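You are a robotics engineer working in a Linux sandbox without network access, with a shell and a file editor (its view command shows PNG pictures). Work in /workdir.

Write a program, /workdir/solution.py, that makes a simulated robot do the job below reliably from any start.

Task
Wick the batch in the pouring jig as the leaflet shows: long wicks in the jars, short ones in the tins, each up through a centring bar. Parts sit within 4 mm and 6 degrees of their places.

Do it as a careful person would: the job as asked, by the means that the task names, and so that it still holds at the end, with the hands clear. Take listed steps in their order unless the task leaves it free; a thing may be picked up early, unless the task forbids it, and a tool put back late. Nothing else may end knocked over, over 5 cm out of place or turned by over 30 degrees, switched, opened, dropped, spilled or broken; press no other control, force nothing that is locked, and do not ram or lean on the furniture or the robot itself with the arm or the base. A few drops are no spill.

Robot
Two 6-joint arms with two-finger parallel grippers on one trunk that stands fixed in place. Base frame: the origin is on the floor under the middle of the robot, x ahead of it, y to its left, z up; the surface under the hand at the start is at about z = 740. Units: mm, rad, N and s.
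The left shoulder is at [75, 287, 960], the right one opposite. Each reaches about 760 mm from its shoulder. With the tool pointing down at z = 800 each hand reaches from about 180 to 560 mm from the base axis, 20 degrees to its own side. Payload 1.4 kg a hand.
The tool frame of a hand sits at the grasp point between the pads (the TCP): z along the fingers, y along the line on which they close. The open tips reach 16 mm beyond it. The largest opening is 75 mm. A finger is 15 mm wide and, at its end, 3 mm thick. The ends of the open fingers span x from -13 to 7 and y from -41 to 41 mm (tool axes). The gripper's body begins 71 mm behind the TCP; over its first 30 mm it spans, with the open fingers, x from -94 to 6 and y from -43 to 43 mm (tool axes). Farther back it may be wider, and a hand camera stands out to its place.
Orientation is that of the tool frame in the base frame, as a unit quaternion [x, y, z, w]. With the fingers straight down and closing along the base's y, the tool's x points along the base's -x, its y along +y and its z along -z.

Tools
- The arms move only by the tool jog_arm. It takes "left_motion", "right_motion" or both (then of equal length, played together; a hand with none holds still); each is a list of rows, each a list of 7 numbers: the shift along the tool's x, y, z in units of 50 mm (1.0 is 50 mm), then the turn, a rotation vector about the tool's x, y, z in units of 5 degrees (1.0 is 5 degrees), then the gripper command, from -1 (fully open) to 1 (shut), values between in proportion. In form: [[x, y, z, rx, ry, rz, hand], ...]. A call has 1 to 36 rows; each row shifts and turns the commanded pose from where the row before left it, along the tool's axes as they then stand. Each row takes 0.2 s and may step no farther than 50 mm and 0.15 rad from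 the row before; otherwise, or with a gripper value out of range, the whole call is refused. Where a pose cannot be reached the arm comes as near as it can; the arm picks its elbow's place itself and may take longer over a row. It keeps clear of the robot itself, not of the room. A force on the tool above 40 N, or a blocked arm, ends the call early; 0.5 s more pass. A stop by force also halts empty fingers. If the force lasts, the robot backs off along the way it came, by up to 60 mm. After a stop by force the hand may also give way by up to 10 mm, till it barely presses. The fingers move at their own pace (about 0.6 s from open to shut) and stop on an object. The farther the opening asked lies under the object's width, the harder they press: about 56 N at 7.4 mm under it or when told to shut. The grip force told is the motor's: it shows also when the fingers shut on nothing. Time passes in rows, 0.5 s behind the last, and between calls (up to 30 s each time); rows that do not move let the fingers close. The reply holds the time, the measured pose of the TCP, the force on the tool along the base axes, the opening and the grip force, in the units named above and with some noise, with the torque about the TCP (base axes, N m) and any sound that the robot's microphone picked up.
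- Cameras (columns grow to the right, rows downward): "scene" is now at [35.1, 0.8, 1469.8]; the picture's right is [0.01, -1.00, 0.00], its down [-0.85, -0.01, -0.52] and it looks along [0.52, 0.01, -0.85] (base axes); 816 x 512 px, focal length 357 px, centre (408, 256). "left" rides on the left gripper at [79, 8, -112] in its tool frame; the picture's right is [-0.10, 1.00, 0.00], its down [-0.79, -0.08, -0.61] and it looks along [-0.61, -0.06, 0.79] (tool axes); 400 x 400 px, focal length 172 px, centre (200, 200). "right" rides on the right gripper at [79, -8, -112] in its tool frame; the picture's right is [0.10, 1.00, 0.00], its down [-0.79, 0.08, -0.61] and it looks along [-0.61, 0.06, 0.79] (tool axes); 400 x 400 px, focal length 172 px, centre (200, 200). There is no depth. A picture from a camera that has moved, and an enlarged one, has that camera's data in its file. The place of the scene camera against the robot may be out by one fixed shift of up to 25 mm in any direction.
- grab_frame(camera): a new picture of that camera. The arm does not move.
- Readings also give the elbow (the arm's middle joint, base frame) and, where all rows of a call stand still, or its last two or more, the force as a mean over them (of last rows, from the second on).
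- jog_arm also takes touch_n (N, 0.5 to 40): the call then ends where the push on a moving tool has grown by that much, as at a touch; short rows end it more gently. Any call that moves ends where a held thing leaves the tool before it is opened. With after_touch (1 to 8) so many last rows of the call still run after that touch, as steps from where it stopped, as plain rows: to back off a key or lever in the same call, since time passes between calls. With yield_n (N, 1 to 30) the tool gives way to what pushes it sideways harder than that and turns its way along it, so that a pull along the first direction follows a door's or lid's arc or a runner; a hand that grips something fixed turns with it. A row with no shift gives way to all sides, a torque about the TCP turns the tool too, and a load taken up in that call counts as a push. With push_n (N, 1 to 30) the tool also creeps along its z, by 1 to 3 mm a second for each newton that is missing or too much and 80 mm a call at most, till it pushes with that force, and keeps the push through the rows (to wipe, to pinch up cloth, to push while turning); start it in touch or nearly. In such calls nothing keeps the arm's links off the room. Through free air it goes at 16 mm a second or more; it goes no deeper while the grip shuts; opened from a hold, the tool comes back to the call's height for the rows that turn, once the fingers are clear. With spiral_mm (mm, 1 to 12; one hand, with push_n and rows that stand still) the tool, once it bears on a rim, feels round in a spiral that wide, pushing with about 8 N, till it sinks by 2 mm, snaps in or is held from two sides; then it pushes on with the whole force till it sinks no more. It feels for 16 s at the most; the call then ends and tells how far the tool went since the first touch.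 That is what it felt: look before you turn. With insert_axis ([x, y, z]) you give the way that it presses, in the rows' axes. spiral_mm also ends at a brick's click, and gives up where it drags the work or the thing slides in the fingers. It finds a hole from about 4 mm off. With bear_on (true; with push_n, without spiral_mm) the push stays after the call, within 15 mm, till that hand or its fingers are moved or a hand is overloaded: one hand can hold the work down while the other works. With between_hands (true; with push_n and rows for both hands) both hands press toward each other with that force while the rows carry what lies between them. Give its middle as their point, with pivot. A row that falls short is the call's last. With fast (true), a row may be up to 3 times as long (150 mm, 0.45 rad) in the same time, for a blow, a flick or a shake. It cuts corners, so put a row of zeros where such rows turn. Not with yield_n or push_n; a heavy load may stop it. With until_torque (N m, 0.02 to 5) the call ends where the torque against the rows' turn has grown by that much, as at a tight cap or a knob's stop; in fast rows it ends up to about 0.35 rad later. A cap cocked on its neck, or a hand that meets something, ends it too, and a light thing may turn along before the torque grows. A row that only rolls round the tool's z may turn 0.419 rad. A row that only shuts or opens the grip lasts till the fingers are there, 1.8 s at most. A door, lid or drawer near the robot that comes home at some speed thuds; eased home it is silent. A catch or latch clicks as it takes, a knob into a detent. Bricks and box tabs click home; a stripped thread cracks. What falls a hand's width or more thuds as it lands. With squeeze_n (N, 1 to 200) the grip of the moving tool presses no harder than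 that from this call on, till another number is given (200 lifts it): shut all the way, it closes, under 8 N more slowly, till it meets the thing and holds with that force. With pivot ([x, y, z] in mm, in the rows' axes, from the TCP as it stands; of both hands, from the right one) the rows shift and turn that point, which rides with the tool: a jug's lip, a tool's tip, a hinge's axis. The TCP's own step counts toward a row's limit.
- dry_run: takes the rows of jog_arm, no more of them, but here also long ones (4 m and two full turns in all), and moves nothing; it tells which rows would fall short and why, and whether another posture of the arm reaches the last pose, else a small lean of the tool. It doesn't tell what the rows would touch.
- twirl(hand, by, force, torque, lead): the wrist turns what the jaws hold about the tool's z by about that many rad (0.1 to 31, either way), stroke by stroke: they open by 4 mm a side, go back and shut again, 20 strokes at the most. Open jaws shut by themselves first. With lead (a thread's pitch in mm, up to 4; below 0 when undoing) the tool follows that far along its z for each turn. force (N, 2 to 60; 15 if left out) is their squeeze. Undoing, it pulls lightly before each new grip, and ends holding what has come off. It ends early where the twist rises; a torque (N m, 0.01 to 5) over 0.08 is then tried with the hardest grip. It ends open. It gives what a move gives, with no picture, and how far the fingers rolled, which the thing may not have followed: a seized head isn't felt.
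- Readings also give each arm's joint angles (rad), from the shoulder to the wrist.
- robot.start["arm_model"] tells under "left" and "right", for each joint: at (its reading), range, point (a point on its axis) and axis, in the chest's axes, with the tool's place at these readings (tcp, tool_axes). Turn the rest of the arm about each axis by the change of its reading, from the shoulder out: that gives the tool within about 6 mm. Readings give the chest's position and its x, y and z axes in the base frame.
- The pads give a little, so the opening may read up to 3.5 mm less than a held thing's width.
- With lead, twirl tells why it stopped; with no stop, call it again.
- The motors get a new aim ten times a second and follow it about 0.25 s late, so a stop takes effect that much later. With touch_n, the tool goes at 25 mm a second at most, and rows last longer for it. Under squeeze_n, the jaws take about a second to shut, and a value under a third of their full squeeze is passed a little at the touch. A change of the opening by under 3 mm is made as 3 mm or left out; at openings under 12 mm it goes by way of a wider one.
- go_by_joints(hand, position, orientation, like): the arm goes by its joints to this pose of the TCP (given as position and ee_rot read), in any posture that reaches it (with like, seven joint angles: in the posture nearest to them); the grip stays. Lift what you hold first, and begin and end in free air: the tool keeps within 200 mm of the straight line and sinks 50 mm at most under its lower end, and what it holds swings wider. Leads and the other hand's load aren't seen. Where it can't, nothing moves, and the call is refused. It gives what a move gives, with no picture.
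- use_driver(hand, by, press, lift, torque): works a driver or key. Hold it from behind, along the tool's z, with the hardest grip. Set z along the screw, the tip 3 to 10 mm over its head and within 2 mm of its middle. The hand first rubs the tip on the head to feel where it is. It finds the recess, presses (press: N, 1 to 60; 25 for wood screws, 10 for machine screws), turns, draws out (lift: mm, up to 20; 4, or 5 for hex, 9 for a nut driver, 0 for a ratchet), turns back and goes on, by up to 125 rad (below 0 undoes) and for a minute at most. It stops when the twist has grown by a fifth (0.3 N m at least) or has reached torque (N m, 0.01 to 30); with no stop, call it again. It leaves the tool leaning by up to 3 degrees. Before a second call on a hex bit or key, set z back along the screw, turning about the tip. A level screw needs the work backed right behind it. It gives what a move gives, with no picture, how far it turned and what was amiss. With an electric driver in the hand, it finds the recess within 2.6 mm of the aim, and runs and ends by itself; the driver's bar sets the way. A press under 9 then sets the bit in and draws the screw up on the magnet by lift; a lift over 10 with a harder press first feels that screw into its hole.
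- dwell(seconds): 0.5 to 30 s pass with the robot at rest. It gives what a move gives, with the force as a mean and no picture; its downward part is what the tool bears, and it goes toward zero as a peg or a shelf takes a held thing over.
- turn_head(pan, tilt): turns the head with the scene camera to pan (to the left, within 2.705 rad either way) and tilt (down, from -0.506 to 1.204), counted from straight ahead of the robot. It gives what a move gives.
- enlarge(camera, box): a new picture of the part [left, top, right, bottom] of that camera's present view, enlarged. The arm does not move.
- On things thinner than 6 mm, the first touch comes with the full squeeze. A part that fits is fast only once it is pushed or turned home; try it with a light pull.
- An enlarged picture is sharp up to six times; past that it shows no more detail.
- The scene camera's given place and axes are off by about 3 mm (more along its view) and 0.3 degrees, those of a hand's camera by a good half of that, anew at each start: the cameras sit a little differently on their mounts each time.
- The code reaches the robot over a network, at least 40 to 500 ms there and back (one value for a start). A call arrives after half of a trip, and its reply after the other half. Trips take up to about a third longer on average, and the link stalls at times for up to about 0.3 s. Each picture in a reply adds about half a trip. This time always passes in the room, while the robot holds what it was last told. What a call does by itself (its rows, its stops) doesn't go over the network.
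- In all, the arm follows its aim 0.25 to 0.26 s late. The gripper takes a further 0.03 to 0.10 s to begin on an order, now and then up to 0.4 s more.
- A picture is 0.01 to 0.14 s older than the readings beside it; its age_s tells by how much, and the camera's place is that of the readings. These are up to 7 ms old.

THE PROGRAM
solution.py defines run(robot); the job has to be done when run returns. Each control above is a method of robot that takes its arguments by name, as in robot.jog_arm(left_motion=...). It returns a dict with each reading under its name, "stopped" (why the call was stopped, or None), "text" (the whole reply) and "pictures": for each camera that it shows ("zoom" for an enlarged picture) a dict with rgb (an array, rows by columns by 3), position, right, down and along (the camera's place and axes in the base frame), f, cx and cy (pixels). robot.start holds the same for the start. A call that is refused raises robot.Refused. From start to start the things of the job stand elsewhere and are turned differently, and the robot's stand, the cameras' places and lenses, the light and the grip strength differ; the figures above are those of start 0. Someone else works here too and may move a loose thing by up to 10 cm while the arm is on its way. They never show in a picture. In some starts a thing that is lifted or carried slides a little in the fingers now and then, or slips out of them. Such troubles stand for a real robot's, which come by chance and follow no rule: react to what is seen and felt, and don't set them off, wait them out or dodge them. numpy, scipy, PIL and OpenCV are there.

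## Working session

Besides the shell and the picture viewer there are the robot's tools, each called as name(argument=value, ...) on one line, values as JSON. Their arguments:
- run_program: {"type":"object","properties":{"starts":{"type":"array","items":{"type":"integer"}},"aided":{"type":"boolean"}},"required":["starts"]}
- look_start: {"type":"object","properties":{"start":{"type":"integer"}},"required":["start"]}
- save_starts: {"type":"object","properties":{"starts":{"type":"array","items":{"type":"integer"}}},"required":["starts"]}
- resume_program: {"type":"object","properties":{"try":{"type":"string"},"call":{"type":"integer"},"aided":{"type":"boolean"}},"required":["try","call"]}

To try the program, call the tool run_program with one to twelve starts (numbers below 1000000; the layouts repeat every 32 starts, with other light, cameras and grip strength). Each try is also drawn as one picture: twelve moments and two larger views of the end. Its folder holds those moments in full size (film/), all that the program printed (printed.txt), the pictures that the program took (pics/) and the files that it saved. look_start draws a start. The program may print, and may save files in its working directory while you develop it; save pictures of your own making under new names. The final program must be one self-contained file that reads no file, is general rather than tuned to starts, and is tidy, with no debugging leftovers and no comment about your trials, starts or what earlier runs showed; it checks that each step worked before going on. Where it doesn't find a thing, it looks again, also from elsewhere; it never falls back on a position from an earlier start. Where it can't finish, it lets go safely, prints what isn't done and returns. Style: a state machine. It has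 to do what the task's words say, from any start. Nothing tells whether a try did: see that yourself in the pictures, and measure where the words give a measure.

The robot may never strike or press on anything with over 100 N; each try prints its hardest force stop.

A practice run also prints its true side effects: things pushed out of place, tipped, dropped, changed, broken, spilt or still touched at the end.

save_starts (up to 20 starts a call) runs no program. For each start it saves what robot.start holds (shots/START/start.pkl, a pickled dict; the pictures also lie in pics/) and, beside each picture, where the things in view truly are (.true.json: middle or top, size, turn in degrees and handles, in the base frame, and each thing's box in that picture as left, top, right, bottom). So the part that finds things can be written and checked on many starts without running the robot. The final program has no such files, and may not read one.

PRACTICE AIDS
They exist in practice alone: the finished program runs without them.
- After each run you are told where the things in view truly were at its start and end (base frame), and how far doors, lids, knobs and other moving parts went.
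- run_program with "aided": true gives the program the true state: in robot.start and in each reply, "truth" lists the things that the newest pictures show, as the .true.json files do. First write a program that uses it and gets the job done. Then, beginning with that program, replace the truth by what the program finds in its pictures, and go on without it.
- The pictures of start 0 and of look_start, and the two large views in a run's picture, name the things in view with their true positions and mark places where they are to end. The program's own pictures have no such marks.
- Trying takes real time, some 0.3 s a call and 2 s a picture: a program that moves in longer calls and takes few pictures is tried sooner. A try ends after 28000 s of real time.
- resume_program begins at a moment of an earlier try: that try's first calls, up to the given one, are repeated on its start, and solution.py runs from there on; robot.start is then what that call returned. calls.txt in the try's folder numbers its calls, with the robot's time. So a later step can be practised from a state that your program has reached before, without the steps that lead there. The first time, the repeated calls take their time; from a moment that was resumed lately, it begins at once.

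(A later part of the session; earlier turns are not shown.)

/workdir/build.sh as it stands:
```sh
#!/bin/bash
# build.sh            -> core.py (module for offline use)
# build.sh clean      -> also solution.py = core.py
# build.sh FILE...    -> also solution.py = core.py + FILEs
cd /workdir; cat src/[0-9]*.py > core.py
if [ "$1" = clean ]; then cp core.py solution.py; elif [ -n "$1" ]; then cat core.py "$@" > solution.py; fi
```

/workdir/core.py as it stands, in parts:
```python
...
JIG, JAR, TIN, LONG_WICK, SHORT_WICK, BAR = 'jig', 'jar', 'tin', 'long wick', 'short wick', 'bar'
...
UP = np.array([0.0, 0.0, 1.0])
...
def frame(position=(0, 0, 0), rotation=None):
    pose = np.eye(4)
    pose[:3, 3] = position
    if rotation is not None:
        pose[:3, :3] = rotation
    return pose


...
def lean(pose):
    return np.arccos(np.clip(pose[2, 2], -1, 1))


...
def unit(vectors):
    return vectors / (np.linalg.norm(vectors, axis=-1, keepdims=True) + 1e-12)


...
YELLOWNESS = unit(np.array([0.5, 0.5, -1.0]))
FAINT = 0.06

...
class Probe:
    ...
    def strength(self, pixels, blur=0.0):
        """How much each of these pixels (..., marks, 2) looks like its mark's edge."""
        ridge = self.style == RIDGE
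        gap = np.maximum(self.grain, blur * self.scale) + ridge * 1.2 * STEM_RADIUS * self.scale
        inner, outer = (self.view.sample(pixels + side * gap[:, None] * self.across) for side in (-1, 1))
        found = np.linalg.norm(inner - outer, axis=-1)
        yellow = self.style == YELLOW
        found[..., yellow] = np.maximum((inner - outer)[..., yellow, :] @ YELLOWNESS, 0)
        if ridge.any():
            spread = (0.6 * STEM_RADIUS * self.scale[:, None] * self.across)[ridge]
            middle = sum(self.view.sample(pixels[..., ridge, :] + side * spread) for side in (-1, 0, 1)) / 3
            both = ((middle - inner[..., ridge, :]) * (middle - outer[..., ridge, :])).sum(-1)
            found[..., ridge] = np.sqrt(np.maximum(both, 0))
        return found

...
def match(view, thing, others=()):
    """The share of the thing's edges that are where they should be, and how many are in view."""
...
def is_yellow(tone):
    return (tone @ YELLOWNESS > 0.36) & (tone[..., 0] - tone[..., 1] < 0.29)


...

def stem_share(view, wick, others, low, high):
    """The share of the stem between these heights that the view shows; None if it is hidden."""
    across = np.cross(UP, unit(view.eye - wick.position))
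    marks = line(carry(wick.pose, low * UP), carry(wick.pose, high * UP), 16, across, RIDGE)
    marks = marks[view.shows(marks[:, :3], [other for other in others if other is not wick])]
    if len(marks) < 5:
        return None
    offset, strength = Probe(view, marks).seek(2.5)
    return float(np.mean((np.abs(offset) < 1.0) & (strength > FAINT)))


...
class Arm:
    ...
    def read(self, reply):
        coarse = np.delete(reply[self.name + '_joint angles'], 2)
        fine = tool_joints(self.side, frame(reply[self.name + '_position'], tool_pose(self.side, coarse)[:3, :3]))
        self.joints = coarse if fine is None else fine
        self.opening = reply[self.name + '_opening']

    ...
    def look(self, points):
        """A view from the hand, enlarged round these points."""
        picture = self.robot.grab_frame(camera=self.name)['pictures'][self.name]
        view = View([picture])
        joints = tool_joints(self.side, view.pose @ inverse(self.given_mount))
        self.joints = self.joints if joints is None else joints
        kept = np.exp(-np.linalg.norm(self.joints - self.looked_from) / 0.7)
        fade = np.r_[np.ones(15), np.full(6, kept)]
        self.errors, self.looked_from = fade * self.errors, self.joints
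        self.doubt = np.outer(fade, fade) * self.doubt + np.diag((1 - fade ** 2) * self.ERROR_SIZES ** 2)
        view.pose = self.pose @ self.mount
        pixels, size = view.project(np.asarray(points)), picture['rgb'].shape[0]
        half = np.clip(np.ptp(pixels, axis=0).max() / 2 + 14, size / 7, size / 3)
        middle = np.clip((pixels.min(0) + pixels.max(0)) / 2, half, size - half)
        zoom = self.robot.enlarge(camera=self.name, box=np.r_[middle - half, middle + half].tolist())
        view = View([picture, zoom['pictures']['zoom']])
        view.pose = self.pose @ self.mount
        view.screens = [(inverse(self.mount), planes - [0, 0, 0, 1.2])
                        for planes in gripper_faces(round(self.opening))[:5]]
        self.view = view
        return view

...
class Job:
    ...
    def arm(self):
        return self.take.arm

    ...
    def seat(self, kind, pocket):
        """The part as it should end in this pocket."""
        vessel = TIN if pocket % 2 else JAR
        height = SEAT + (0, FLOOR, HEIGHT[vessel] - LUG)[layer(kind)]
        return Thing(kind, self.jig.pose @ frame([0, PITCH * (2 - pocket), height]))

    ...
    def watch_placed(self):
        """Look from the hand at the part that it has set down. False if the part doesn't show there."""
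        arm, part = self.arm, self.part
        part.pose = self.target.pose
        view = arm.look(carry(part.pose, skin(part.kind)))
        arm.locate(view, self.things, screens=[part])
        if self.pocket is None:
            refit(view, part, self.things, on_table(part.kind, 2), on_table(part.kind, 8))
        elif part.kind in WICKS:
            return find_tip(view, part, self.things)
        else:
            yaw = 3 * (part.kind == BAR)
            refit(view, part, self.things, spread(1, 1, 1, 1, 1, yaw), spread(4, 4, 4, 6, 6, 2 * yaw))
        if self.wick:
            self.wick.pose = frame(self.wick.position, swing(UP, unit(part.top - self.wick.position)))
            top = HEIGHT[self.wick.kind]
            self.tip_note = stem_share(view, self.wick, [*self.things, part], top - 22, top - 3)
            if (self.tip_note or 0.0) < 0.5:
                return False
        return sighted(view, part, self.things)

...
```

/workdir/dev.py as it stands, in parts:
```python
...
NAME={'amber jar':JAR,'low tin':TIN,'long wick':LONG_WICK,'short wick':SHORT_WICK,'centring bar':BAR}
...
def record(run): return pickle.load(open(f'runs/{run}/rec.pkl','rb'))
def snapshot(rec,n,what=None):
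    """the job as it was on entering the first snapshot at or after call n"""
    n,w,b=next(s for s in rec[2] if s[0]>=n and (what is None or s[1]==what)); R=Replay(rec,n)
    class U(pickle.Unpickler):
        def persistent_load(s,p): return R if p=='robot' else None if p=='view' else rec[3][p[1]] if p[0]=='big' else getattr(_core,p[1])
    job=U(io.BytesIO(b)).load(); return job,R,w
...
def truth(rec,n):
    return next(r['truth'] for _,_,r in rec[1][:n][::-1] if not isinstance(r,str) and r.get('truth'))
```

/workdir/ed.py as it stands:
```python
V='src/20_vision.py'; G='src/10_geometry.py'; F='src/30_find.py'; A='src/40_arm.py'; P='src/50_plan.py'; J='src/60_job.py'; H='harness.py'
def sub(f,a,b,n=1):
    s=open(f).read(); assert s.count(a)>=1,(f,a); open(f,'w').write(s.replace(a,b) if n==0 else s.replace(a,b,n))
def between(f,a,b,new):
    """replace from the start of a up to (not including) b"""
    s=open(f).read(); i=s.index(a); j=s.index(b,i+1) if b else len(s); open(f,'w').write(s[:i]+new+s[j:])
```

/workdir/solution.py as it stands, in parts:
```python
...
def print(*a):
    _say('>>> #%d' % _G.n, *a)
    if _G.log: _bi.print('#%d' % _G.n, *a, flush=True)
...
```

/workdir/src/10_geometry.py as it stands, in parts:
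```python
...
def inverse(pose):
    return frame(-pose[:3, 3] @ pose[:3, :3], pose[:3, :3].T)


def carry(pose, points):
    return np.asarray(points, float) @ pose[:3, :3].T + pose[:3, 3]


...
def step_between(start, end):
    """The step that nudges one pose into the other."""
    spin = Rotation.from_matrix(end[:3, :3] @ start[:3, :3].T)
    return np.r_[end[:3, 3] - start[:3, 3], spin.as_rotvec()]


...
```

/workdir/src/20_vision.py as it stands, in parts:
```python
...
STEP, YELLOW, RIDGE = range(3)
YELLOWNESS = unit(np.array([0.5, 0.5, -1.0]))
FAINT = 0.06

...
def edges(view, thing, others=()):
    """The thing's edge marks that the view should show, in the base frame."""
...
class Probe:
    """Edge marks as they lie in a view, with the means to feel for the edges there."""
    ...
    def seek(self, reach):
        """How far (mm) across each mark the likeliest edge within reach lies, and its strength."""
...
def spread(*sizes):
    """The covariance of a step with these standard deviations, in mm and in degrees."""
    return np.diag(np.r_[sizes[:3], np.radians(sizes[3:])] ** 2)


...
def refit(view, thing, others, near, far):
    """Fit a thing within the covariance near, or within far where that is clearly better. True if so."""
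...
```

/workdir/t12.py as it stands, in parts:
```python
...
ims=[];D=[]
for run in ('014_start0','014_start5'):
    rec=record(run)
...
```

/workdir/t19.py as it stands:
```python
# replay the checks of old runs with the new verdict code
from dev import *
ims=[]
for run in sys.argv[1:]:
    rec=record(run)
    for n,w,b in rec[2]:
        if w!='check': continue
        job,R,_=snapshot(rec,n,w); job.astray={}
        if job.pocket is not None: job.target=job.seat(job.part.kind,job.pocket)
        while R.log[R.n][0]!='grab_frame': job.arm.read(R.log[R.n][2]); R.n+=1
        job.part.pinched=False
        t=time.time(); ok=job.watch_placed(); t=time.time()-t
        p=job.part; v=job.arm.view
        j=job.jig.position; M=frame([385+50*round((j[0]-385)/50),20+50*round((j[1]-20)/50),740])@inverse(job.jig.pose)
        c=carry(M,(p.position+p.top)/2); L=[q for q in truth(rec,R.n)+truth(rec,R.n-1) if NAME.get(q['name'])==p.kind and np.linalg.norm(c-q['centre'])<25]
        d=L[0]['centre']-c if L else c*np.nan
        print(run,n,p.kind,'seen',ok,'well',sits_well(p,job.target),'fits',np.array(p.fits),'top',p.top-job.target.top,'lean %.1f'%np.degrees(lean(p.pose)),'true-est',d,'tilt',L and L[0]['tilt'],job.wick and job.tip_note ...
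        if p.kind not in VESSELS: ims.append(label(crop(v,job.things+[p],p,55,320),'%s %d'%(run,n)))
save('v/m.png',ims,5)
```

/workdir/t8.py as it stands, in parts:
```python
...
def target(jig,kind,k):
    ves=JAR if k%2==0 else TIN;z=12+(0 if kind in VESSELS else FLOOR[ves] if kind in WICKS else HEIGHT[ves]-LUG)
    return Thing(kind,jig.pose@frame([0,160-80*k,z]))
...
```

View /workdir/v/m.png

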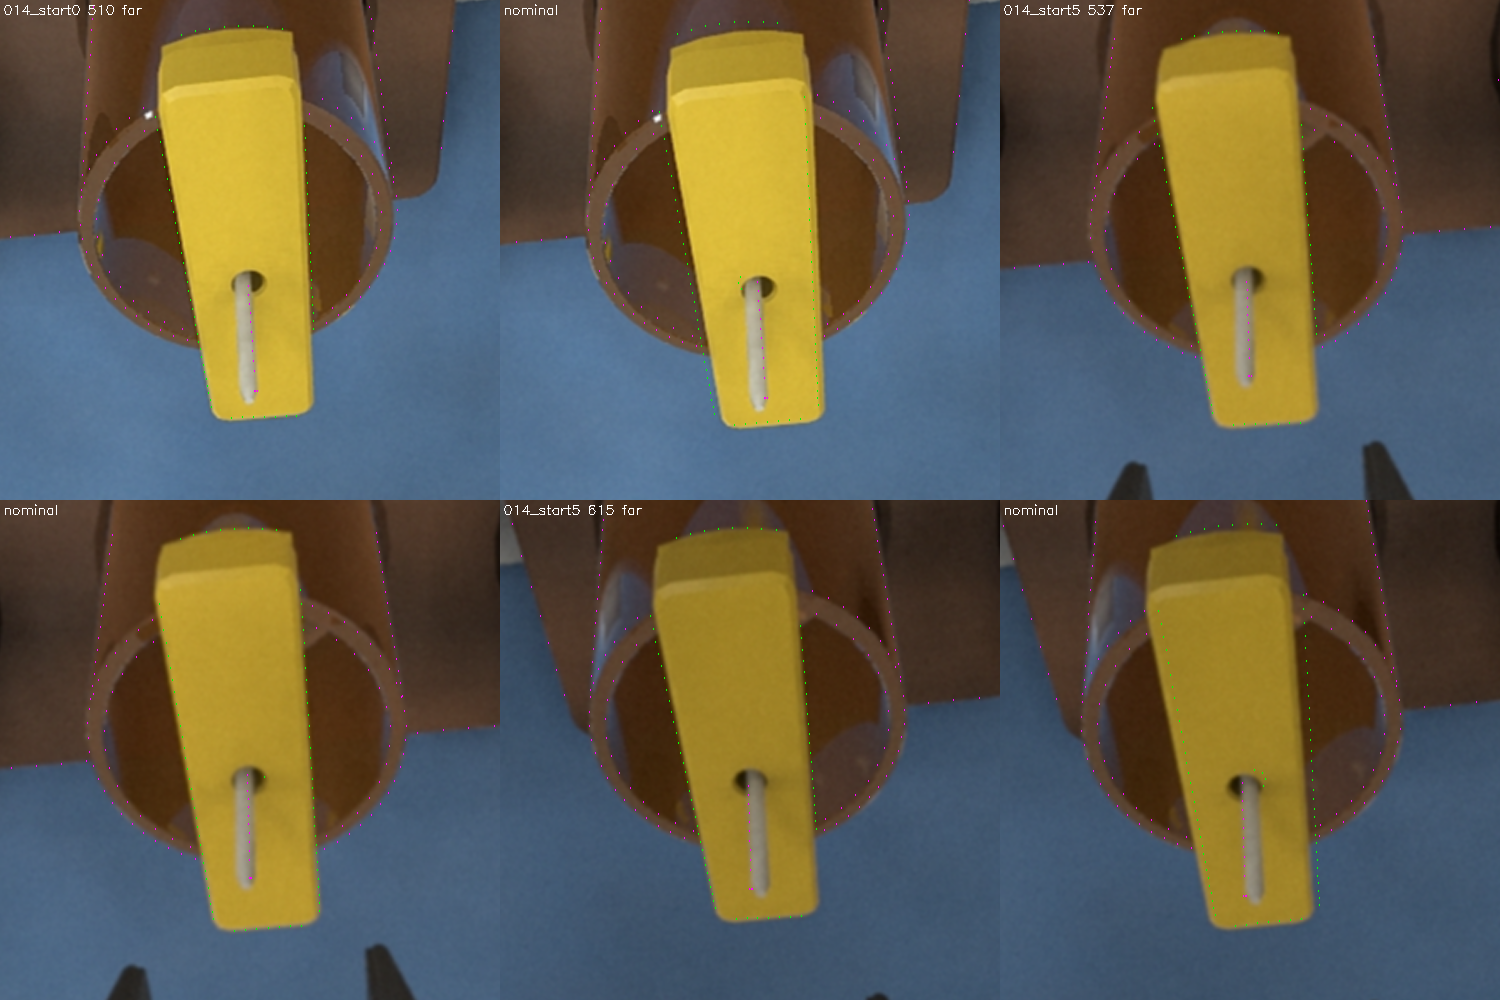

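```bash
cd /workdir; cat > t20.py <<'EOF'
from dev import *
ims=[]
for run,n in (('014_start0',510),('014_start5',537),('014_start5',615)):
    rec=record(run)
    job,R,_=snapshot(rec,n,'check'); job.astray={}
    job.target=job.seat(job.part.kind,job.pocket)
    while R.log[R.n][0]!='grab_frame': job.arm.read(R.log[R.n][2]); R.n+=1
    job.part.pinched=False
    ok=job.watch_placed(); p=job.part; v=job.arm.view
    for k in range(2):
        if k: p.pose=job.target.pose; c=spread(1,1,1,1,1,3); refit(v,p,job.things,c,c)
        pr=Probe(v,edges(v,p,job.things)); o,s=pr.seek(2.0); L=carry(inverse(p.pose),pr.points)
        print(n,k,step_between(job.target.pose,p.pose)*[1,1,1,57,57,57],carry(inverse(p.pose),v.eye),len(o),'tol',np.mean(0.5+.5*pr.grain/pr.scale))
        for name,m in (('L',L[:,1]>9.9),('R',L[:,1]<-9.9),('ends',(np.abs(L[:,1])<9.9)&(np.abs(L[:,0])>5)),('hole',np.abs(L[:,:2]).max(1)<5)): print('  ',name,o[m].round(1)[::2],s[m].round(2)[::6])
EOF
python t20.py
```

```text
510 0 [-1.43  2.39  2.84  4.96  1.96  0.49] [-123.54   16.46  138.96] 69 tol 0.6520122496842188
   L [ 0.3  0.2  0.2  0.2  0.2  0.2  0.2  0.1  0.1 -1.  -0.1] [0.32 0.3  0.33 0.18]
   R [-0.2  0.   0.   0.2  0.2  0.2  0.2  0.2  0.2  0.3  0.3  0.3 -0.2 -0.1 -0.1 -0.1] [0.35 0.3  0.28 0.35 0.57 0.56]
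   ends [ 0.4  0.1 -0.1 -0.4 -0.   0.  -0.3 -0.4] [0.62 0.58 0.41]
   hole [] []
510 1 [ 0.61  0.77  0.45 -0.19  0.34  0.68] [-121.54    5.67  145.72] 79 tol 0.6525224839383789
   L [ 0.9  1.2  1.   1.1  1.   1.   1.   0.9 -0.2 -0.2 -0.1  0.4  0.   0.  -0.1 -0.1] [0.37 0.31 0.3  0.15 0.61 0.6 ]
   R [-0.2 -0.   0.   0.1  0.1  0.2  0.2  0.1  0.2  0.2  0.2  0.2 -0.3 -0.2 -0.2 -0.2] [0.34 0.29 0.31 0.32 0.58 0.56]
   ends [-0.1 -0.1  0.   0.   0.1 -0.  -0.2 -0.4] [0.62 0.6  0.41]
   hole [] []
537 0 [-2.27  0.95  2.61  4.94  2.15  0.7 ] [-115.58   21.75  152.4 ] 69 tol 0.6541014130939564
   L [ 0.2 -0.6  0.3  0.3  0.4  0.3  0.2  0.2  0.3 -0.2 -0.8] [0.26 0.19 0.16 0.22]
   R [-0.1 -0.2  0.   0.2  0.3  0.3  0.4  0.4  0.5  0.2  0.3  0.4 -0.2 -0.2 -0.  -0. ] [0.29 0.3  0.25 0.23 0.48 0.46]
   ends [ 0.3  0.1 -0.1 -0.4 -0.5 -0.1 -0.4  0.1] [0.49 0.48 0.34]
   hole [] []
537 1 [-0.16 -0.61 -0.11  0.27  0.27  1.07] [-112.53   11.32  160.07] 68 tol 0.6550884136326964
   L [ 0.6  1.4  1.4  1.4  1.4  1.4 -0.2  1.2  0.9  0.8  0.1] [0.2  0.17 0.09 0.21]
   R [-0.2 -0.2 -0.   0.1  0.2  0.2  0.3  0.4  0.4  0.1  0.2  0.3 -0.3 -0.2 -0.2 -0.1] [0.29 0.28 0.23 0.24 0.48 0.45]
   ends [-0.1 -0.1 -0.  -0.  -0.1  0.1 -0.8  0.4] [0.49 0.49 0.16]
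   hole [] []
615 0 [-1.35 -0.34  2.39  4.54  1.98  0.78] [-121.02   18.8   140.87] 69 tol 0.6522232408206411
   L [-0.7  0.4  0.4  0.3  0.4  0.4  0.4 -0.3 -0.3 -0.8  0. ] [0.19 0.19 0.23 0.2 ]
   R [-0.4  0.2  0.1  0.2  0.3  0.4  0.4  0.4  0.2  0.2  0.2  0.1 -0.3 -0.2 -0.1 -0.1] [0.28 0.24 0.22 0.25 0.47 0.46]
   ends [ 0.3  0.2 -0.1 -0.4 -0.1 -0.1 -0.2  0.4] [0.49 0.48 0.37]
   hole [] []
615 1 [ 0.29 -1.36  0.42  0.3   0.45  0.57] [-118.9     8.75  146.98] 79 tol 0.6526163212777698
   L [-0.1 -0.3  0.7  0.9  0.7  0.8  0.8  0.5  0.3  0.1  0.4  0.2 -0.2 -0.2 -0.2 -0.2] [0.28 0.19 0.11 0.22 0.49 0.46]
   R [ 0.1  0.7  0.5  0.6  0.7  0.7  0.7  0.7  0.4  0.4  0.4  0.1 -0.1 -0.1 -0.1 -0.1] [0.3  0.24 0.22 0.25 0.48 0.45]
   ends [-0.1  0.  -0.  -0.1  0.5 -0.2 -0.2  0.5] [0.49 0.48 0.37]
   hole [] []
```

```bash
cd /workdir; cat t14.py | head -60; cat t15.py | head -70
```

```text
from dev import *
rows=[]
def classes(t,m):
    l=carry(inverse(t.pose),m[:,:3]); z=l[:,2]; r=np.hypot(l[:,0],l[:,1]); vert=np.abs(m[:,5])>.9
    if t.kind==JIG:
        edge=(np.abs(l[:,0])>44)|(np.abs(l[:,1])>204)
        return np.where(edge,np.where(z>19.5,'jig top',np.where(z<1,'jig foot','jig vert')),np.where(z>20,'mouth',np.where(z>17,'wall','floor')))
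    if t.kind in VESSELS:
        k=t.kind+(' in ' if t.position[2]>745 else ' ')
        return np.where(vert,t.kind+' side',np.where(z<2,k+'foot',np.where(r<25.5,k+'inner',k+'rim')))
    if t.kind in WICKS: return np.where(vert,'stem',np.where(z<3,'disc','tip'))
    return np.array(['bar']*len(m))
V=[]
for run in sys.argv[1:]:
    rec=record(run)
    for n,w,b in rec[2]:
        if w not in('watch_part','watch_load'): continue
        job,R,_=snapshot(rec,n,w); getattr(job,w)(); v=job.arm.view
        j=job.jig.position; M=frame([385+50*round((j[0]-385)/50),20+50*round((j[1]-20)/50),740])@inverse(job.jig.pose)
        v.pose=M@v.pose; T=[Thing(JIG,M@job.jig.pose)]; ids=[None]; tr=truth(rec,n+2)+truth(rec,n+1)
        scr=[Thing(t.kind,M@t.pose) for t in [job.part] if w=='watch_load']
        for t in job.things[1:]:
            c=carry(M,(t.position+t.top)/2); L=[q for q in tr if NAME.get(q['name'])==t.kind and np.linalg.norm(c-q['centre'])<5 and q['tilt']==0]
            p=M@t.pose
            if not L: scr.append(Thing(t.kind,p)); continue
            q=L[0]; T.append(Thing(t.kind,frame(np.array(q['centre'])-HEIGHT[t.kind]/2*UP,turn('z',np.radians(q['yaw']))))); ids.append((run,t.kind,tuple(q['centre'])))
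        O=[]
        for t,i in zip(T,ids):
            if np.linalg.norm(t.position-v.eye)>400 and t.kind!=JIG: continue
            m=edges(v,t,T+scr)
            if len(m)<8: continue
            P=Probe(v,m); off,st=P.seek(2.0); ok=(st>.08)
            sw=P.sway(v.eye); out=m[:,6:9]*[1,1,0]; out=unit(out)
            O.append((i,classes(t,m)[ok],off[ok],sw[ok],(sw[:,:3]*out).sum(1)[ok],(0.25+0.3*P.grain/P.scale)[ok],(((P.pixels-v.centre)*P.across).sum(1)/P.scale)[ok]))
        V.append((run,job.arm.name,O))
pickle.dump(V,open('v/calib.pkl','wb'))
from dev import *
import scipy.sparse as sp, scipy.sparse.linalg as sl
V=pickle.load(open('v/calib.pkl','rb')); col={}; 
def c(k): return col.setdefault(k,len(col))
I=[];Jc=[];X=[];Y=[];N=[];C=[];r=0
for k,(run,hand,O) in enumerate(V):
    for i,cl,off,sw,out,noise,rad in O:
        for a in range(len(off)):
            e=[(c(('cam',k,d)),-sw[a,d]) for d in range(6)]+[(c((cl[a],'out')),out[a]),(c((cl[a],'z')),sw[a,2]),(c(('f',run,hand)),rad[a]/100)]
            if i: e+=[(c(('th',i,d)),sw[a,d]) for d in range(2)]
            for j,x in e: I.append(r);Jc.append(j);X.append(x)
            Y.append(off[a]);N.append(noise[a]);C.append(cl[a]);r+=1
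A=sp.csr_matrix((X,(I,Jc)));Y=np.array(Y);N=np.array(N);C=np.array(C)
pr=np.array([1e-3 if k[0]=='cam' else 1/.3**2 if k[0]=='th' else 1 if k[0]=='f' else 1/.5**2 for k in col])
for k in col:
    if k[1]=='z' and k[0] in('disc','bar','jar rim','tin rim'): pr[col[k]]=1/.1**2
x=np.zeros(len(col))
for it in range(8):
    w=.15/N**2/(1+((Y-A@x)/np.maximum(N,1.5/(it+1)))**2); x=sl.spsolve((A.T@sp.diags(w)@A+sp.diags(pr)).tocsc(),A.T@(w*Y))
res=Y-A@x
for k in sorted(set(C)): print('%-14s n %6d out %5.2f z %5.2f  mad %.2f  in %.2f'%(k,(C==k).sum(),x[col[k,'out']],x[col[k,'z']],np.median(np.abs(res[C==k])),np.mean(np.abs(res[C==k])<.5)))
print({k[1:]:round(x[j],2) for k,j in col.items() if k[0]=='f'})
cam=np.array([[x[col['cam',k,d]] for d in range(6)] for k in range(len(V)) if ('cam',k,0) in col]); print(cam.mean(0),cam.std(0))
```

```bash
cd /workdir; python - <<'EOF'
from ed import *
sub(V,"FAINT = 0.06","BAR_HUE = np.array([-0.5, 1.0, -0.5])\nFAINT = 0.06")
sub(V,"(inner - outer)[..., yellow, :] @ YELLOWNESS","(inner - outer)[..., yellow, :] @ BAR_HUE")
EOF
./build.sh; cat > t21.py <<'EOF'
# bar fits against truth for several hue directions
from dev import *
import core
recs={r:record(r) for r in sys.argv[1:]}
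for hue in (YELLOWNESS,np.array([-.5,1,-.5]),np.array([-.3,1,-.7])*.8,np.array([-.4,1,-.4])*.9,np.array([0,.6,-.2])):
    core.BAR_HUE=hue; D=collections.defaultdict(list)
    for run,rec in recs.items():
        for n,w,b in rec[2]:
            if w not in('watch_part','watch_load','check'): continue
            job,R,_=snapshot(rec,n,w); job.astray={}
            if job.part.kind!=BAR: continue
            if w=='check':
                job.target=job.seat(job.part.kind,job.pocket)
                while R.log[R.n][0]!='grab_frame': job.arm.read(R.log[R.n][2]); R.n+=1
                job.watch_placed()
            else: getattr(job,w)()
            p=job.part; v=job.arm.view
            j=job.jig.position; M=frame([385+50*round((j[0]-385)/50),20+50*round((j[1]-20)/50),740])@inverse(job.jig.pose)
            c=carry(M,(p.position+p.top)/2); L=[q for q in truth(rec,R.n)+truth(rec,R.n-1) if NAME.get(q['name'])==p.kind and np.linalg.norm(c-q['centre'])<8]
            if not L: continue
            f=unit((p.top-v.eye)*[1,1,0]); d=L[0]['centre']-c
            D[w].append([d@f,d@np.cross(UP,f),d[2],np.degrees(lean(p.pose))-L[0]['tilt'],match(v,p,job.things)[0],(getattr(p,'fits',(0,0))[1]-getattr(p,'fits',(0,0))[0]>.15)])
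    print(hue)
    for w,d in D.items(): print('  ',w,len(d),'mean',np.mean(d,0),'sd',np.std(d,0)[:5],'minmatch %.2f'%np.min(d,0)[4])
EOF
python t21.py 014_start0 014_start5
```

```text
[ 0.41  0.41 -0.82]
   watch_part 31 mean [0.32 0.18 0.   0.   0.99 0.  ] sd [0.6  0.73 0.   0.   0.02] minmatch 0.91
   watch_load 40 mean [ 0.04  0.38  0.4  -0.11  0.95  0.07] sd [1.17 0.4  1.13 0.94 0.05] minmatch 0.80
   check 9 mean [ 0.87  0.48 -0.59  1.94  0.95  0.33] sd [0.96 0.35 1.11 2.35 0.04] minmatch 0.87
[-0.5  1.  -0.5]
   watch_part 31 mean [0.16 0.23 0.   0.   0.97 0.  ] sd [0.64 0.76 0.   0.   0.07] minmatch 0.72
   watch_load 40 mean [ 0.09  0.33  0.37 -0.13  0.95  0.05] sd [1.13 0.42 1.12 0.93 0.06] minmatch 0.80
   check 9 mean [0.38 0.53 0.13 0.89 0.96 0.11] sd [0.67 0.33 0.66 1.4  0.05] minmatch 0.82
[-0.24  0.8  -0.56]
   watch_part 31 mean [0.24 0.24 0.   0.   0.98 0.  ] sd [0.63 0.75 0.   0.   0.05] minmatch 0.73
   watch_load 40 mean [ 0.05  0.36  0.38 -0.15  0.96  0.05] sd [1.13 0.41 1.13 0.94 0.05] minmatch 0.80
   check 9 mean [ 0.59  0.56 -0.18  1.08  0.97  0.22] sd [0.84 0.35 0.9  1.58 0.03] minmatch 0.91
[-0.36  0.9  -0.36]
   watch_part 31 mean [0.2  0.24 0.   0.   0.98 0.  ] sd [0.58 0.75 0.   0.   0.05] minmatch 0.72
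   watch_load 40 mean [-0.07  0.33  0.26 -0.4   0.95  0.03] sd [1.   0.43 1.44 1.69 0.07] minmatch 0.68
   check 9 mean [0.19 0.51 0.27 0.4  1.   0.  ] sd [0.54 0.24 0.45 0.22 0.01] minmatch 0.98
[ 0.   0.6 -0.2]
   watch_part 31 mean [0.24 0.2  0.   0.   0.99 0.  ] sd [0.56 0.72 0.   0.   0.02] minmatch 0.87
   watch_load 40 mean [-0.18  0.33  0.24 -0.32  0.9   0.03] sd [1.01 0.41 1.55 1.24 0.12] minmatch 0.50
   check 9 mean [0.14 0.48 0.14 0.37 1.   0.  ] sd [0.58 0.25 0.48 0.19 0.01] minmatch 0.97
```

```bash
cd /workdir; python - <<'EOF'
from ed import *
sub(V,"BAR_HUE = np.array([-0.5, 1.0, -0.5])\n","")
sub(V,"YELLOWNESS = unit(np.array([0.5, 0.5, -1.0]))\n","BAR_HUE = np.array([-0.35, 0.9, -0.42])\n")
sub(F,"(tone @ YELLOWNESS > 0.36)","(tone @ [0.5, 0.5, -1.0] > 0.44)")
sub(F,"def stem_share(view, wick, others, low, high):","def stem_share(view, wick, others, low, high, slack=1.0):")
sub(F,"""seek(2.5)
    return float(np.mean((np.abs(offset) < 1.0) &""","""seek(slack + 1.5)
    return float(np.mean((np.abs(offset) < slack) &""")
sub(J,"top - 22, top - 3)","top - 22, top - 4, 2.5)")
EOF
./build.sh harness.py; python t19.py 014_start0 014_start5 | grep " bar "
```

```text
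014_start0 421 bar seen True well True fits [1. 1.] top [-0.89  0.39 -0.34] lean 0.1 true-est [-0.11  0.63  0.84] tilt 0 1.0 0.3s
014_start0 469 bar seen False well True fits [0.08 0.18] top [0.11 0.17 0.12] lean 0.1 true-est [nan nan nan] tilt [] 1.0 0.3s
014_start0 510 bar seen True well True fits [1. 1.] top [0.77 1.15 0.5 ] lean 0.7 true-est [0.32 0.89 0.  ] tilt 0 1.0 0.3s
014_start0 553 bar seen True well True fits [1. 1.] top [0.63 1.65 0.7 ] lean 0.7 true-est [ 0.46  0.4  -0.21] tilt 0 1.0 0.3s
014_start0 595 bar seen True well True fits [0.99 0.97] top [-0.86 -0.91 -0.58] lean 0.2 true-est [-0.11 -1.1   1.08] tilt 0 1.0 0.3s
014_start5 452 bar seen True well True fits [1. 1.] top [0.31 0.49 0.39] lean 0.1 true-est [0.7  0.51 0.11] tilt 0 1.0 0.3s
014_start5 497 bar seen True well True fits [1. 1.] top [0.68 0.19 0.25] lean 0.2 true-est [0.35 0.82 0.25] tilt 0 1.0 0.3s
014_start5 537 bar seen True well True fits [0.9 1. ] top [-0.17 -0.26  0.01] lean 0.5 true-est [0.24 0.26 0.49] tilt 0 1.0 0.3s
014_start5 574 bar seen True well True fits [0.88 0.97] top [ 0.16 -0.51  0.8 ] lean 0.4 true-est [ 0.81  0.46 -0.3 ] tilt 0 1.0 0.3s
014_start5 615 bar seen True well True fits [0.99 1.  ] top [ 0.38 -1.37  0.49] lean 0.9 true-est [0.69 0.26 0.01] tilt 0 1.0 0.3s
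```

```bash
cd /workdir; df -h . | tail -1
```

```text
/dev/vda        252G  2.8G   79G   4% /
```

run_program(starts=[2,12,13,14,47,48], aided=true)

```text
start 2: the program ran to its end; ended at 880 s after 650 calls; force stops 0; side effects: none; picture: runs/015_start2/film.png
truly, at the start (base frame, mm): amber jar middle [234.0, 282.0, 774.0], turned 168.0 degrees; long wick middle [313.0, -283.0, 789.0], turned -84.0 degrees; centring bar middle [248.0, -7.0, 748.0], turned -113.0 degrees; low tin middle [236.0, -146.0, 760.0], turned -133.0 degrees; short wick middle [562.0, 91.0, 775.0], turned -172.0 degrees; centring bar middle [260.0, 109.0, 748.0], turned -83.0 degrees; amber jar middle [533.0, 222.0, 774.0], turned 61.0 degrees; long wick middle [333.0, -244.0, 789.0], turned -80.0 degrees; centring bar middle [329.0, -41.0, 748.0], turned -90.0 degrees; low tin middle [515.0, -169.0, 760.0], turned 87.0 degrees; short wick middle [499.0, 286.0, 775.0], turned -108.0 degrees; centring bar middle [548.0, -66.0, 748.0], turned 104.0 degrees; amber jar middle [475.0, 27.0, 774.0], turned -5.0 degrees; long wick middle [531.0, -248.0, 789.0], turned -71.0 degrees; centring bar middle [232.0, -291.0, 748.0], turned 73.0 degrees; rotor vane middle [384.0, -354.0, 764.0], turned 90.0 degrees
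truly, at the end (base frame, mm): amber jar middle [385.0, 21.0, 787.0], turned 34.0 degrees; long wick middle [384.0, -140.0, 807.0], turned 56.0 degrees; centring bar middle [386.0, -58.0, 795.0], turned -180.0 degrees; low tin middle [385.0, 101.0, 773.0], turned 78.0 degrees; short wick middle [385.0, -58.0, 793.0], turned 99.0 degrees; centring bar middle [385.0, 101.0, 795.0], turned 0.0 degrees; amber jar middle [384.0, 180.0, 787.0], turned -134.0 degrees; long wick middle [385.0, 20.0, 807.0], turned 145.0 degrees; centring bar middle [329.0, -41.0, 748.0], turned -90.0 degrees; low tin middle [385.0, -59.0, 773.0], turned 102.0 degrees; short wick middle [385.0, 101.0, 793.0], turned -172.0 degrees; centring bar middle [385.0, 18.0, 823.0], turned 179.0 degrees; amber jar middle [385.0, -140.0, 787.0], turned 25.0 degrees; long wick middle [385.0, 180.0, 807.0], turned -11.0 degrees; centring bar middle [385.0, -140.0, 823.0], turned 0.0 degrees; rotor hub middle [290.0, -490.0, 755.0], turned -90.0 degrees
#269 Trying again: the short wick was caught on its way down
#548 Trying again: the bar is not over the wick
#577 Setback: no hand can take the bar
#584 Setback: no hand can take the bar
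#590 Setback: no hand can take the bar
#596 Setback: no hand can take the bar
#602 Setback: no hand can take the bar
#608 Setback: no hand can take the bar
#614 Setback: no hand can take the bar
#620 Setback: no hand can take the bar
#626 Setback: no hand can take the bar
#632 Setback: no hand can take the bar
#638 Setback: no hand can take the bar
#644 Setback: no hand can take the bar
#650 Not done: pocket 1 has no bar in place
#650 END t=826 real 950 cpu 88

start 12: the program ran to its end; ended at 319 s after 255 calls; force stops 0; side effects: none; picture: runs/015_start12/film.png
truly, at the start (base frame, mm): amber jar middle [348.0, 233.0, 774.0], turned 124.0 degrees; long wick middle [374.0, -238.0, 789.0], turned -63.0 degrees; centring bar middle [282.0, 77.0, 748.0], turned -94.0 degrees; low tin middle [613.0, -186.0, 760.0], turned 169.0 degrees; short wick middle [527.0, 169.0, 775.0], turned -94.0 degrees; centring bar middle [352.0, 22.0, 748.0], turned 157.0 degrees; amber jar middle [552.0, -24.0, 774.0], turned -2.0 degrees; long wick middle [373.0, -335.0, 789.0], turned -122.0 degrees; centring bar middle [305.0, -79.0, 748.0], turned -19.0 degrees; low tin middle [537.0, -281.0, 760.0], turned 156.0 degrees; short wick middle [608.0, 202.0, 775.0], turned -79.0 degrees; centring bar middle [597.0, 103.0, 748.0], turned 161.0 degrees; amber jar middle [508.0, -177.0, 774.0], turned 101.0 degrees; long wick middle [422.0, -333.0, 789.0], turned -98.0 degrees; centring bar middle [322.0, -285.0, 748.0], turned 104.0 degrees; rotor hub middle [340.0, -590.0, 755.0], turned -90.0 degrees
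truly, at the end (base frame, mm): amber jar middle [434.0, 80.0, 787.0], turned 94.0 degrees; long wick middle [374.0, -238.0, 789.0], turned -63.0 degrees; centring bar middle [282.0, 77.0, 748.0], turned -94.0 degrees; low tin middle [434.0, 1.0, 773.0], turned -163.0 degrees; short wick middle [527.0, 169.0, 775.0], turned -94.0 degrees; centring bar middle [352.0, 22.0, 748.0], turned 157.0 degrees; amber jar middle [435.0, -80.0, 787.0], turned 28.0 degrees; long wick middle [373.0, -335.0, 789.0], turned -122.0 degrees; centring bar middle [305.0, -79.0, 748.0], turned -19.0 degrees; low tin middle [435.0, -159.0, 773.0], turned -128.0 degrees; short wick middle [608.0, 202.0, 775.0], turned -79.0 degrees; centring bar middle [597.0, 103.0, 748.0], turned 161.0 degrees; amber jar middle [592.0, -217.0, 767.0], turned 81.0 degrees; long wick middle [422.0, -333.0, 789.0], turned -98.0 degrees; centring bar middle [322.0, -285.0, 748.0], turned 104.0 degrees; rotor hub middle [340.0, -590.0, 755.0], turned -90.0 degrees
#150 STOPPED stopped in row 6 (right hand): the held thing left the tool; the commanded pose is now the measured one
#150 TEXT ['stopped in row 6 (right hand): the held thing left the tool; the commanded pose is now the measured one']
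#151 Setback: the jar has left the fingers
#188 Setback: no jar is in view
#195 Setback: no jar is in view
#201 Setback: no jar is in view
#207 Setback: no jar is in view
#213 Setback: no jar is in view
#219 Setback: no jar is in view
#225 Setback: no jar is in view
#231 Setback: no jar is in view
#237 Setback: no jar is in view
#243 Setback: no jar is in view
#249 Setback: no jar is in view
#255 Not done: pocket 5 has no jar in place
#255 Not done: pocket 2 has no short wick in place
#255 Not done: pocket 4 has no short wick in place
#255 Not done: pocket 1 has no long wick in place
#255 Not done: pocket 3 has no long wick in place
#255 Not done: pocket 5 has no long wick in place
#255 Not done: pocket 2 has no bar in place
#255 Not done: pocket 4 has no bar in place
#255 Not done: pocket 1 has no bar in place
#255 Not done: pocket 3 has no bar in place
#255 Not done: pocket 5 has no bar in place
#255 END t=283 real 339 cpu 37

start 13: the program ran to its end; ended at 664 s after 482 calls; force stops 0; side effects: none; picture: runs/015_start13/film.png
truly, at the start (base frame, mm): amber jar middle [592.0, 273.0, 774.0], turned 112.0 degrees; long wick middle [291.0, -182.0, 789.0], turned -104.0 degrees; centring bar middle [339.0, 324.0, 748.0], turned -19.0 degrees; low tin middle [536.0, -17.0, 760.0], turned -60.0 degrees; short wick middle [506.0, 203.0, 775.0], turned 24.0 degrees; centring bar middle [285.0, 150.0, 748.0], turned -17.0 degrees; amber jar middle [553.0, -129.0, 774.0], turned -62.0 degrees; long wick middle [365.0, -179.0, 789.0], turned -118.0 degrees; centring bar middle [285.0, 78.0, 748.0], turned 160.0 degrees; low tin middle [298.0, -271.0, 760.0], turned -67.0 degrees; short wick middle [597.0, 188.0, 775.0], turned -14.0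 degrees; centring bar middle [265.0, 11.0, 748.0], turned 24.0 degrees; amber jar middle [515.0, 119.0, 774.0], turned -148.0 degrees; long wick middle [448.0, -219.0, 789.0], turned -78.0 degrees; centring bar middle [323.0, -130.0, 748.0], turned 14.0 degrees; rotor vane middle [434.0, -304.0, 764.0], turned 90.0 degrees
truly, at the end (base frame, mm): amber jar middle [434.0, 71.0, 787.0], turned 67.0 degrees; long wick middle [450.0, 235.0, 806.0], turned -42.0 degrees; centring bar middle [339.0, 324.0, 748.0], turned -19.0 degrees; low tin middle [436.0, 150.0, 773.0], turned -104.0 degrees; short wick middle [435.0, 150.0, 793.0], turned 160.0 degrees; centring bar middle [285.0, 150.0, 748.0], turned -17.0 degrees; amber jar middle [435.0, -89.0, 787.0], turned -78.0 degrees; centring bar middle [285.0, 78.0, 748.0], turned 160.0 degrees; low tin middle [436.0, -11.0, 773.0], turned 83.0 degrees; short wick middle [436.0, -11.0, 793.0], turned -14.0 degrees; centring bar middle [265.0, 11.0, 748.0], turned 24.0 degrees; amber jar middle [435.0, 231.0, 787.0], turned -133.0 degrees; centring bar middle [323.0, -130.0, 748.0], turned 14.0 degrees; rotor hub middle [340.0, -440.0, 755.0], turned -90.0 degrees; rotor vane middle [434.0, -422.0, 764.0], turned -90.0 degrees; carousel base middle [450.0, -605.0, 757.0], turned -90.0 degrees
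#42 Setback: the tin or a thing near it is not where it was
#59 Setback: the tin is not between the fingers
#297 Trying again: the short wick did not come down into its place
#390 Setback: the long wick does not show at its place
#427 Setback: no long wick is in view
#434 Setback: no long wick is in view
#440 Setback: no long wick is in view
#446 Setback: no long wick is in view
#452 Setback: no long wick is in view
#458 Setback: no long wick is in view
#464 Setback: no long wick is in view
#470 Setback: no long wick is in view
#476 Setback: no long wick is in view
#482 Not done: pocket 1 has no long wick in place
#482 Not done: pocket 2 has no bar in place
#482 Not done: pocket 4 has no bar in place
#482 Not done: pocket 1 has no bar in place
#482 Not done: pocket 3 has no bar in place
#482 Not done: pocket 5 has no bar in place
#482 END t=636 real 655 cpu 56

start 14: the program ran to its end; ended at 1187 s after 918 calls; force stops 10, the hardest at 44 N; side effects: none; picture: runs/015_start14/film.png
truly, at the start (base frame, mm): amber jar middle [518.0, 331.0, 774.0], turned 18.0 degrees; long wick middle [307.0, -205.0, 789.0], turned -119.0 degrees; centring bar middle [527.0, 220.0, 748.0], turned 78.0 degrees; low tin middle [488.0, 15.0, 760.0], turned 2.0 degrees; short wick middle [455.0, 230.0, 775.0], turned -120.0 degrees; centring bar middle [228.0, 143.0, 748.0], turned -108.0 degrees; amber jar middle [565.0, 121.0, 774.0], turned 92.0 degrees; long wick middle [363.0, -186.0, 789.0], turned -115.0 degrees; centring bar middle [232.0, 298.0, 748.0], turned 99.0 degrees; low tin middle [240.0, -160.0, 760.0], turned -12.0 degrees; short wick middle [434.0, 298.0, 775.0], turned 25.0 degrees; centring bar middle [272.0, 5.0, 748.0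], turned 17.0 degrees; amber jar middle [467.0, -116.0, 774.0], turned 78.0 degrees; long wick middle [471.0, -216.0, 789.0], turned -111.0 degrees; centring bar middle [242.0, -60.0, 748.0], turned -31.0 degrees; rotor vane middle [384.0, -304.0, 764.0], turned 90.0 degrees
truly, at the end (base frame, mm): amber jar middle [385.0, 230.0, 787.0], turned -177.0 degrees; long wick middle [394.0, 223.0, 805.0], turned -89.0 degrees; centring bar middle [384.0, 149.0, 795.0], turned 0.0 degrees; low tin middle [384.0, 150.0, 773.0], turned -180.0 degrees; centring bar middle [385.0, 230.0, 823.0], turned -180.0 degrees; amber jar middle [386.0, 70.0, 787.0], turned 73.0 degrees; centring bar middle [384.0, -11.0, 795.0], turned 180.0 degrees; low tin middle [385.0, -9.0, 773.0], turned 79.0 degrees; short wick middle [384.0, -10.0, 793.0], turned -106.0 degrees; centring bar middle [265.0, 77.0, 748.0], turned 12.0 degrees; amber jar middle [385.0, -90.0, 787.0], turned 78.0 degrees; centring bar middle [385.0, -91.0, 823.0], turned 0.0 degrees; rotor hub middle [290.0, -440.0, 755.0], turned -90.0 degrees; rotor vane middle [384.0, -422.0, 764.0], turned -90.0 degrees; carousel base middle [400.0, -605.0, 757.0], turned -90.0 degrees; wax fir tree middle [315.0, -745.0, 768.0], turned -90.0 degrees
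2 STOPPED stopped in row 2 (left hand): the force on the tool passed its limit at 41 N (the readings are from after the stop); the commanded pose is now the measured one
#862 TEXT ['stops so far: 8, the hardest at 44 N', 'stopped in row 2 (left hand): the force on the tool passed its limit at 41 N (the readings are from after the stop); the commanded pose is now the measured one']
#862 Setback: the bar is not between the fingers
#863 TEXT ['stops so far: 8, the hardest at 44 N']
#865 TEXT ['stops so far: 8, the hardest at 44 N']
#872 TEXT ['stops so far: 8, the hardest at 44 N']
#875 TEXT ['stops so far: 8, the hardest at 44 N']
#878 TEXT ['stops so far: 8, the hardest at 44 N']
#879 TEXT ['stops so far: 8, the hardest at 44 N']
#882 TEXT ['stops so far: 8, the hardest at 44 N']
#883 TEXT ['stops so far: 8, the hardest at 44 N']
#884 TEXT ['stops so far: 8, the hardest at 44 N']
#885 STOPPED stopped in row 2 (left hand): the force on the tool passed its limit at 42 N (the readings are from after the stop); the commanded pose is now the measured one
#885 TEXT ['stops so far: 9, the hardest at 44 N', 'stopped in row 2 (left hand): the force on the tool passed its limit at 42 N (the readings are from after the stop); the commanded pose is now the measured one']
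#885 Setback: the bar is not between the fingers
#886 TEXT ['stops so far: 9, the hardest at 44 N']
#888 TEXT ['stops so far: 9, the hardest at 44 N']
#895 TEXT ['stops so far: 9, the hardest at 44 N']
#898 TEXT ['stops so far: 9, the hardest at 44 N']
#901 TEXT ['stops so far: 9, the hardest at 44 N']
#902 TEXT ['stops so far: 9, the hardest at 44 N']
#903 TEXT ['stops so far: 9, the hardest at 44 N']
#906 TEXT ['stops so far: 9, the hardest at 44 N']
#907 TEXT ['stops so far: 9, the hardest at 44 N']
#908 TEXT ['stops so far: 9, the hardest at 44 N']
#909 STOPPED stopped in row 2 (left hand): the force on the tool passed its limit at 41 N (the readings are from after the stop); the commanded pose is now the measured one
#909 TEXT ['stops so far: 10, the hardest at 44 N', 'stopped in row 2 (left hand): the force on the tool passed its limit at 41 N (the readings are from after the stop); the commanded pose is now the measured one']
#909 Setback: the bar is not between the fingers
#910 TEXT ['stops so far: 10, the hardest at 44 N']
#912 TEXT ['stops so far: 10, the hardest at 44 N']
#918 Not done: pocket 1 has no bar in place
#918 Not done: pocket 3 has no bar in place
#918 END t=1186 real 1176 cpu 82

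start 47: the program ran to its end; ended at 865 s after 686 calls; force stops 0; side effects: none; picture: runs/015_start47/film.png
truly, at the start (base frame, mm): amber jar middle [620.0, 175.0, 774.0], turned 161.0 degrees; long wick middle [410.0, -242.0, 789.0], turned -124.0 degrees; centring bar middle [421.0, 226.0, 748.0], turned -81.0 degrees; low tin middle [588.0, -18.0, 760.0], turned -59.0 degrees; short wick middle [314.0, 290.0, 775.0], turned 144.0 degrees; centring bar middle [359.0, 154.0, 748.0], turned 18.0 degrees; amber jar middle [464.0, 320.0, 774.0], turned 70.0 degrees; long wick middle [409.0, -166.0, 789.0], turned -98.0 degrees; centring bar middle [382.0, 63.0, 748.0], turned 30.0 degrees; low tin middle [583.0, -182.0, 760.0], turned -121.0 degrees; short wick middle [607.0, 75.0, 775.0], turned -19.0 degrees; centring bar middle [308.0, -52.0, 748.0], turned 75.0 degrees; amber jar middle [613.0, 262.0, 774.0], turned 85.0 degrees; long wick middle [492.0, -276.0, 789.0], turned -80.0 degrees; centring bar middle [346.0, -190.0, 748.0], turned 98.0 degrees; rotor hub middle [390.0, -490.0, 755.0], turned -90.0 degrees
truly, at the end (base frame, mm): amber jar middle [485.0, -139.0, 787.0], turned 146.0 degrees; long wick middle [485.0, -139.0, 807.0], turned -115.0 degrees; centring bar middle [485.0, 22.0, 823.0], turned 0.0 degrees; low tin middle [485.0, 101.0, 773.0], turned -103.0 degrees; short wick middle [485.0, 100.0, 793.0], turned -107.0 degrees; centring bar middle [484.0, 100.0, 795.0], turned 0.0 degrees; amber jar middle [485.0, 179.0, 787.0], turned 55.0 degrees; long wick middle [485.0, 180.0, 807.0], turned 43.0 degrees; centring bar middle [485.0, 181.0, 823.0], turned 0.0 degrees; low tin middle [485.0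, -61.0, 773.0], turned -166.0 degrees; short wick middle [485.0, -59.0, 793.0], turned -65.0 degrees; centring bar middle [485.0, -58.0, 795.0], turned 1.0 degrees; amber jar middle [484.0, 20.0, 787.0], turned 40.0 degrees; long wick middle [484.0, 21.0, 807.0], turned -46.0 degrees; centring bar middle [486.0, -140.0, 823.0], turned 0.0 degrees; rotor hub middle [390.0, -490.0, 755.0], turned -90.0 degrees
#272 Trying again: the short wick did not come down into its place
#562 Trying again: the bar did not come down into its place
#621 Trying again: the bar did not come down into its place
#686 END t=864 real 907 cpu 55

start 48: the program ran to its end; ended at 197 s after 143 calls; force stops 0; side effects: none; picture: runs/015_start48/film.png
truly, at the start (base frame, mm): amber jar middle [564.0, 160.0, 774.0], turned -23.0 degrees; long wick middle [251.0, -313.0, 789.0], turned -86.0 degrees; centring bar middle [531.0, 43.0, 748.0], turned -4.0 degrees; low tin middle [531.0, -341.0, 760.0], turned 54.0 degrees; short wick middle [304.0, -117.0, 775.0], turned -51.0 degrees; centring bar middle [217.0, 172.0, 748.0], turned 30.0 degrees; amber jar middle [533.0, -164.0, 774.0], turned -175.0 degrees; long wick middle [373.0, -349.0, 789.0], turned -97.0 degrees; centring bar middle [281.0, -15.0, 748.0], turned 7.0 degrees; low tin middle [530.0, -252.0, 760.0], turned 173.0 degrees; short wick middle [491.0, 88.0, 775.0], turned 55.0 degrees; centring bar middle [491.0, -7.0, 748.0], turned -9.0 degrees; amber jar middle [528.0, -83.0, 774.0], turned -84.0 degrees; long wick middle [433.0, -366.0, 789.0], turned -109.0 degrees; centring bar middle [294.0, -287.0, 748.0], turned 78.0 degrees; rotor vane middle [384.0, -454.0, 764.0], turned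 90.0 degrees
truly, at the end (base frame, mm): amber jar middle [564.0, 160.0, 774.0], turned -23.0 degrees; long wick middle [251.0, -313.0, 789.0], turned -86.0 degrees; centring bar middle [531.0, 43.0, 748.0], turned -4.0 degrees; low tin middle [531.0, -341.0, 760.0], turned 54.0 degrees; short wick middle [304.0, -117.0, 775.0], turned -51.0 degrees; centring bar middle [217.0, 172.0, 748.0], turned 30.0 degrees; amber jar middle [533.0, -164.0, 774.0], turned -175.0 degrees; long wick middle [373.0, -349.0, 789.0], turned -97.0 degrees; centring bar middle [281.0, -15.0, 748.0], turned 7.0 degrees; low tin middle [385.0, -160.0, 773.0], turned 4.0 degrees; short wick middle [491.0, 88.0, 775.0], turned 55.0 degrees; centring bar middle [491.0, -7.0, 748.0], turned -9.0 degrees; amber jar middle [528.0, -83.0, 774.0], turned -84.0 degrees; long wick middle [433.0, -366.0, 789.0], turned -109.0 degrees; centring bar middle [294.0, -287.0, 748.0], turned 78.0 degrees; rotor hub middle [290.0, -590.0, 755.0], turned -90.0 degrees
#36 Setback: no tin is in view
#76 Setback: no tin is in view
#83 Setback: no tin is in view
#89 Setback: no tin is in view
#95 Setback: no tin is in view
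#101 Setback: no tin is in view
#107 Setback: no tin is in view
#113 Setback: no tin is in view
#119 Setback: no tin is in view
#125 Setback: no tin is in view
#131 Setback: no tin is in view
#137 Setback: no tin is in view
#143 Not done: pocket 2 has no tin in place
#143 Not done: pocket 1 has no jar in place
#143 Not done: pocket 3 has no jar in place
#143 Not done: pocket 5 has no jar in place
#143 Not done: pocket 2 has no short wick in place
#143 Not done: pocket 4 has no short wick in place
#143 Not done: pocket 1 has no long wick in place
#143 Not done: pocket 3 has no long wick in place
#143 Not done: pocket 5 has no long wick in place
#143 Not done: pocket 2 has no bar in place
#143 Not done: pocket 4 has no bar in place
#143 Not done: pocket 1 has no bar in place
#143 Not done: pocket 3 has no bar in place
#143 Not done: pocket 5 has no bar in place
#143 END t=140 real 199 cpu 21
```

```bash
cd /workdir; cut -c1-215 runs/015_start12/log.txt | sed -n '/#12[0-9] t=/,/#188/p' | head -40; echo; cut -c1-215 runs/015_start48/log.txt | head -12
```

```text
#10 SURVEY {} [0, 0, 0, 0, 0]
  #13 cal left [-3.5 -4.8 -4.4  2.8 -0.3  1.6]
  #16 cal left [-0.3  1.4 -3.   0.9  0.9 -0.3]
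  #19 cal left [-0.6 -1.5  1.2 -0.7 -0.3 -0.3]
  #22 cal left [-0.4  1.   0.2  0.2 -0.1  0.3]
  #26 cal right [ -7.1 -12.3  -2.3   0.2   0.7   1.3]
  #29 cal right [-0.2 -0.8 -0.5 -0.7 -0.2 -0.1]
  #32 cal right [-0.8  1.3  0.5  0.5  0.2  0.4]
  #35 cal right [ 0.3  0.2  0.2  0.3  0.1 -0.4]
>>> #36 Setback: no tin is in view
#42 SURVEY {'jar': 1, 'tin': 1, 'short wick': 1} [0, 0, 0, 0, 0]
#42 t=70 CHOOSE tin at [ 521.9 -261.4] -> 3 right tilt 0 az -90/105 open 74 gap 28/6
```

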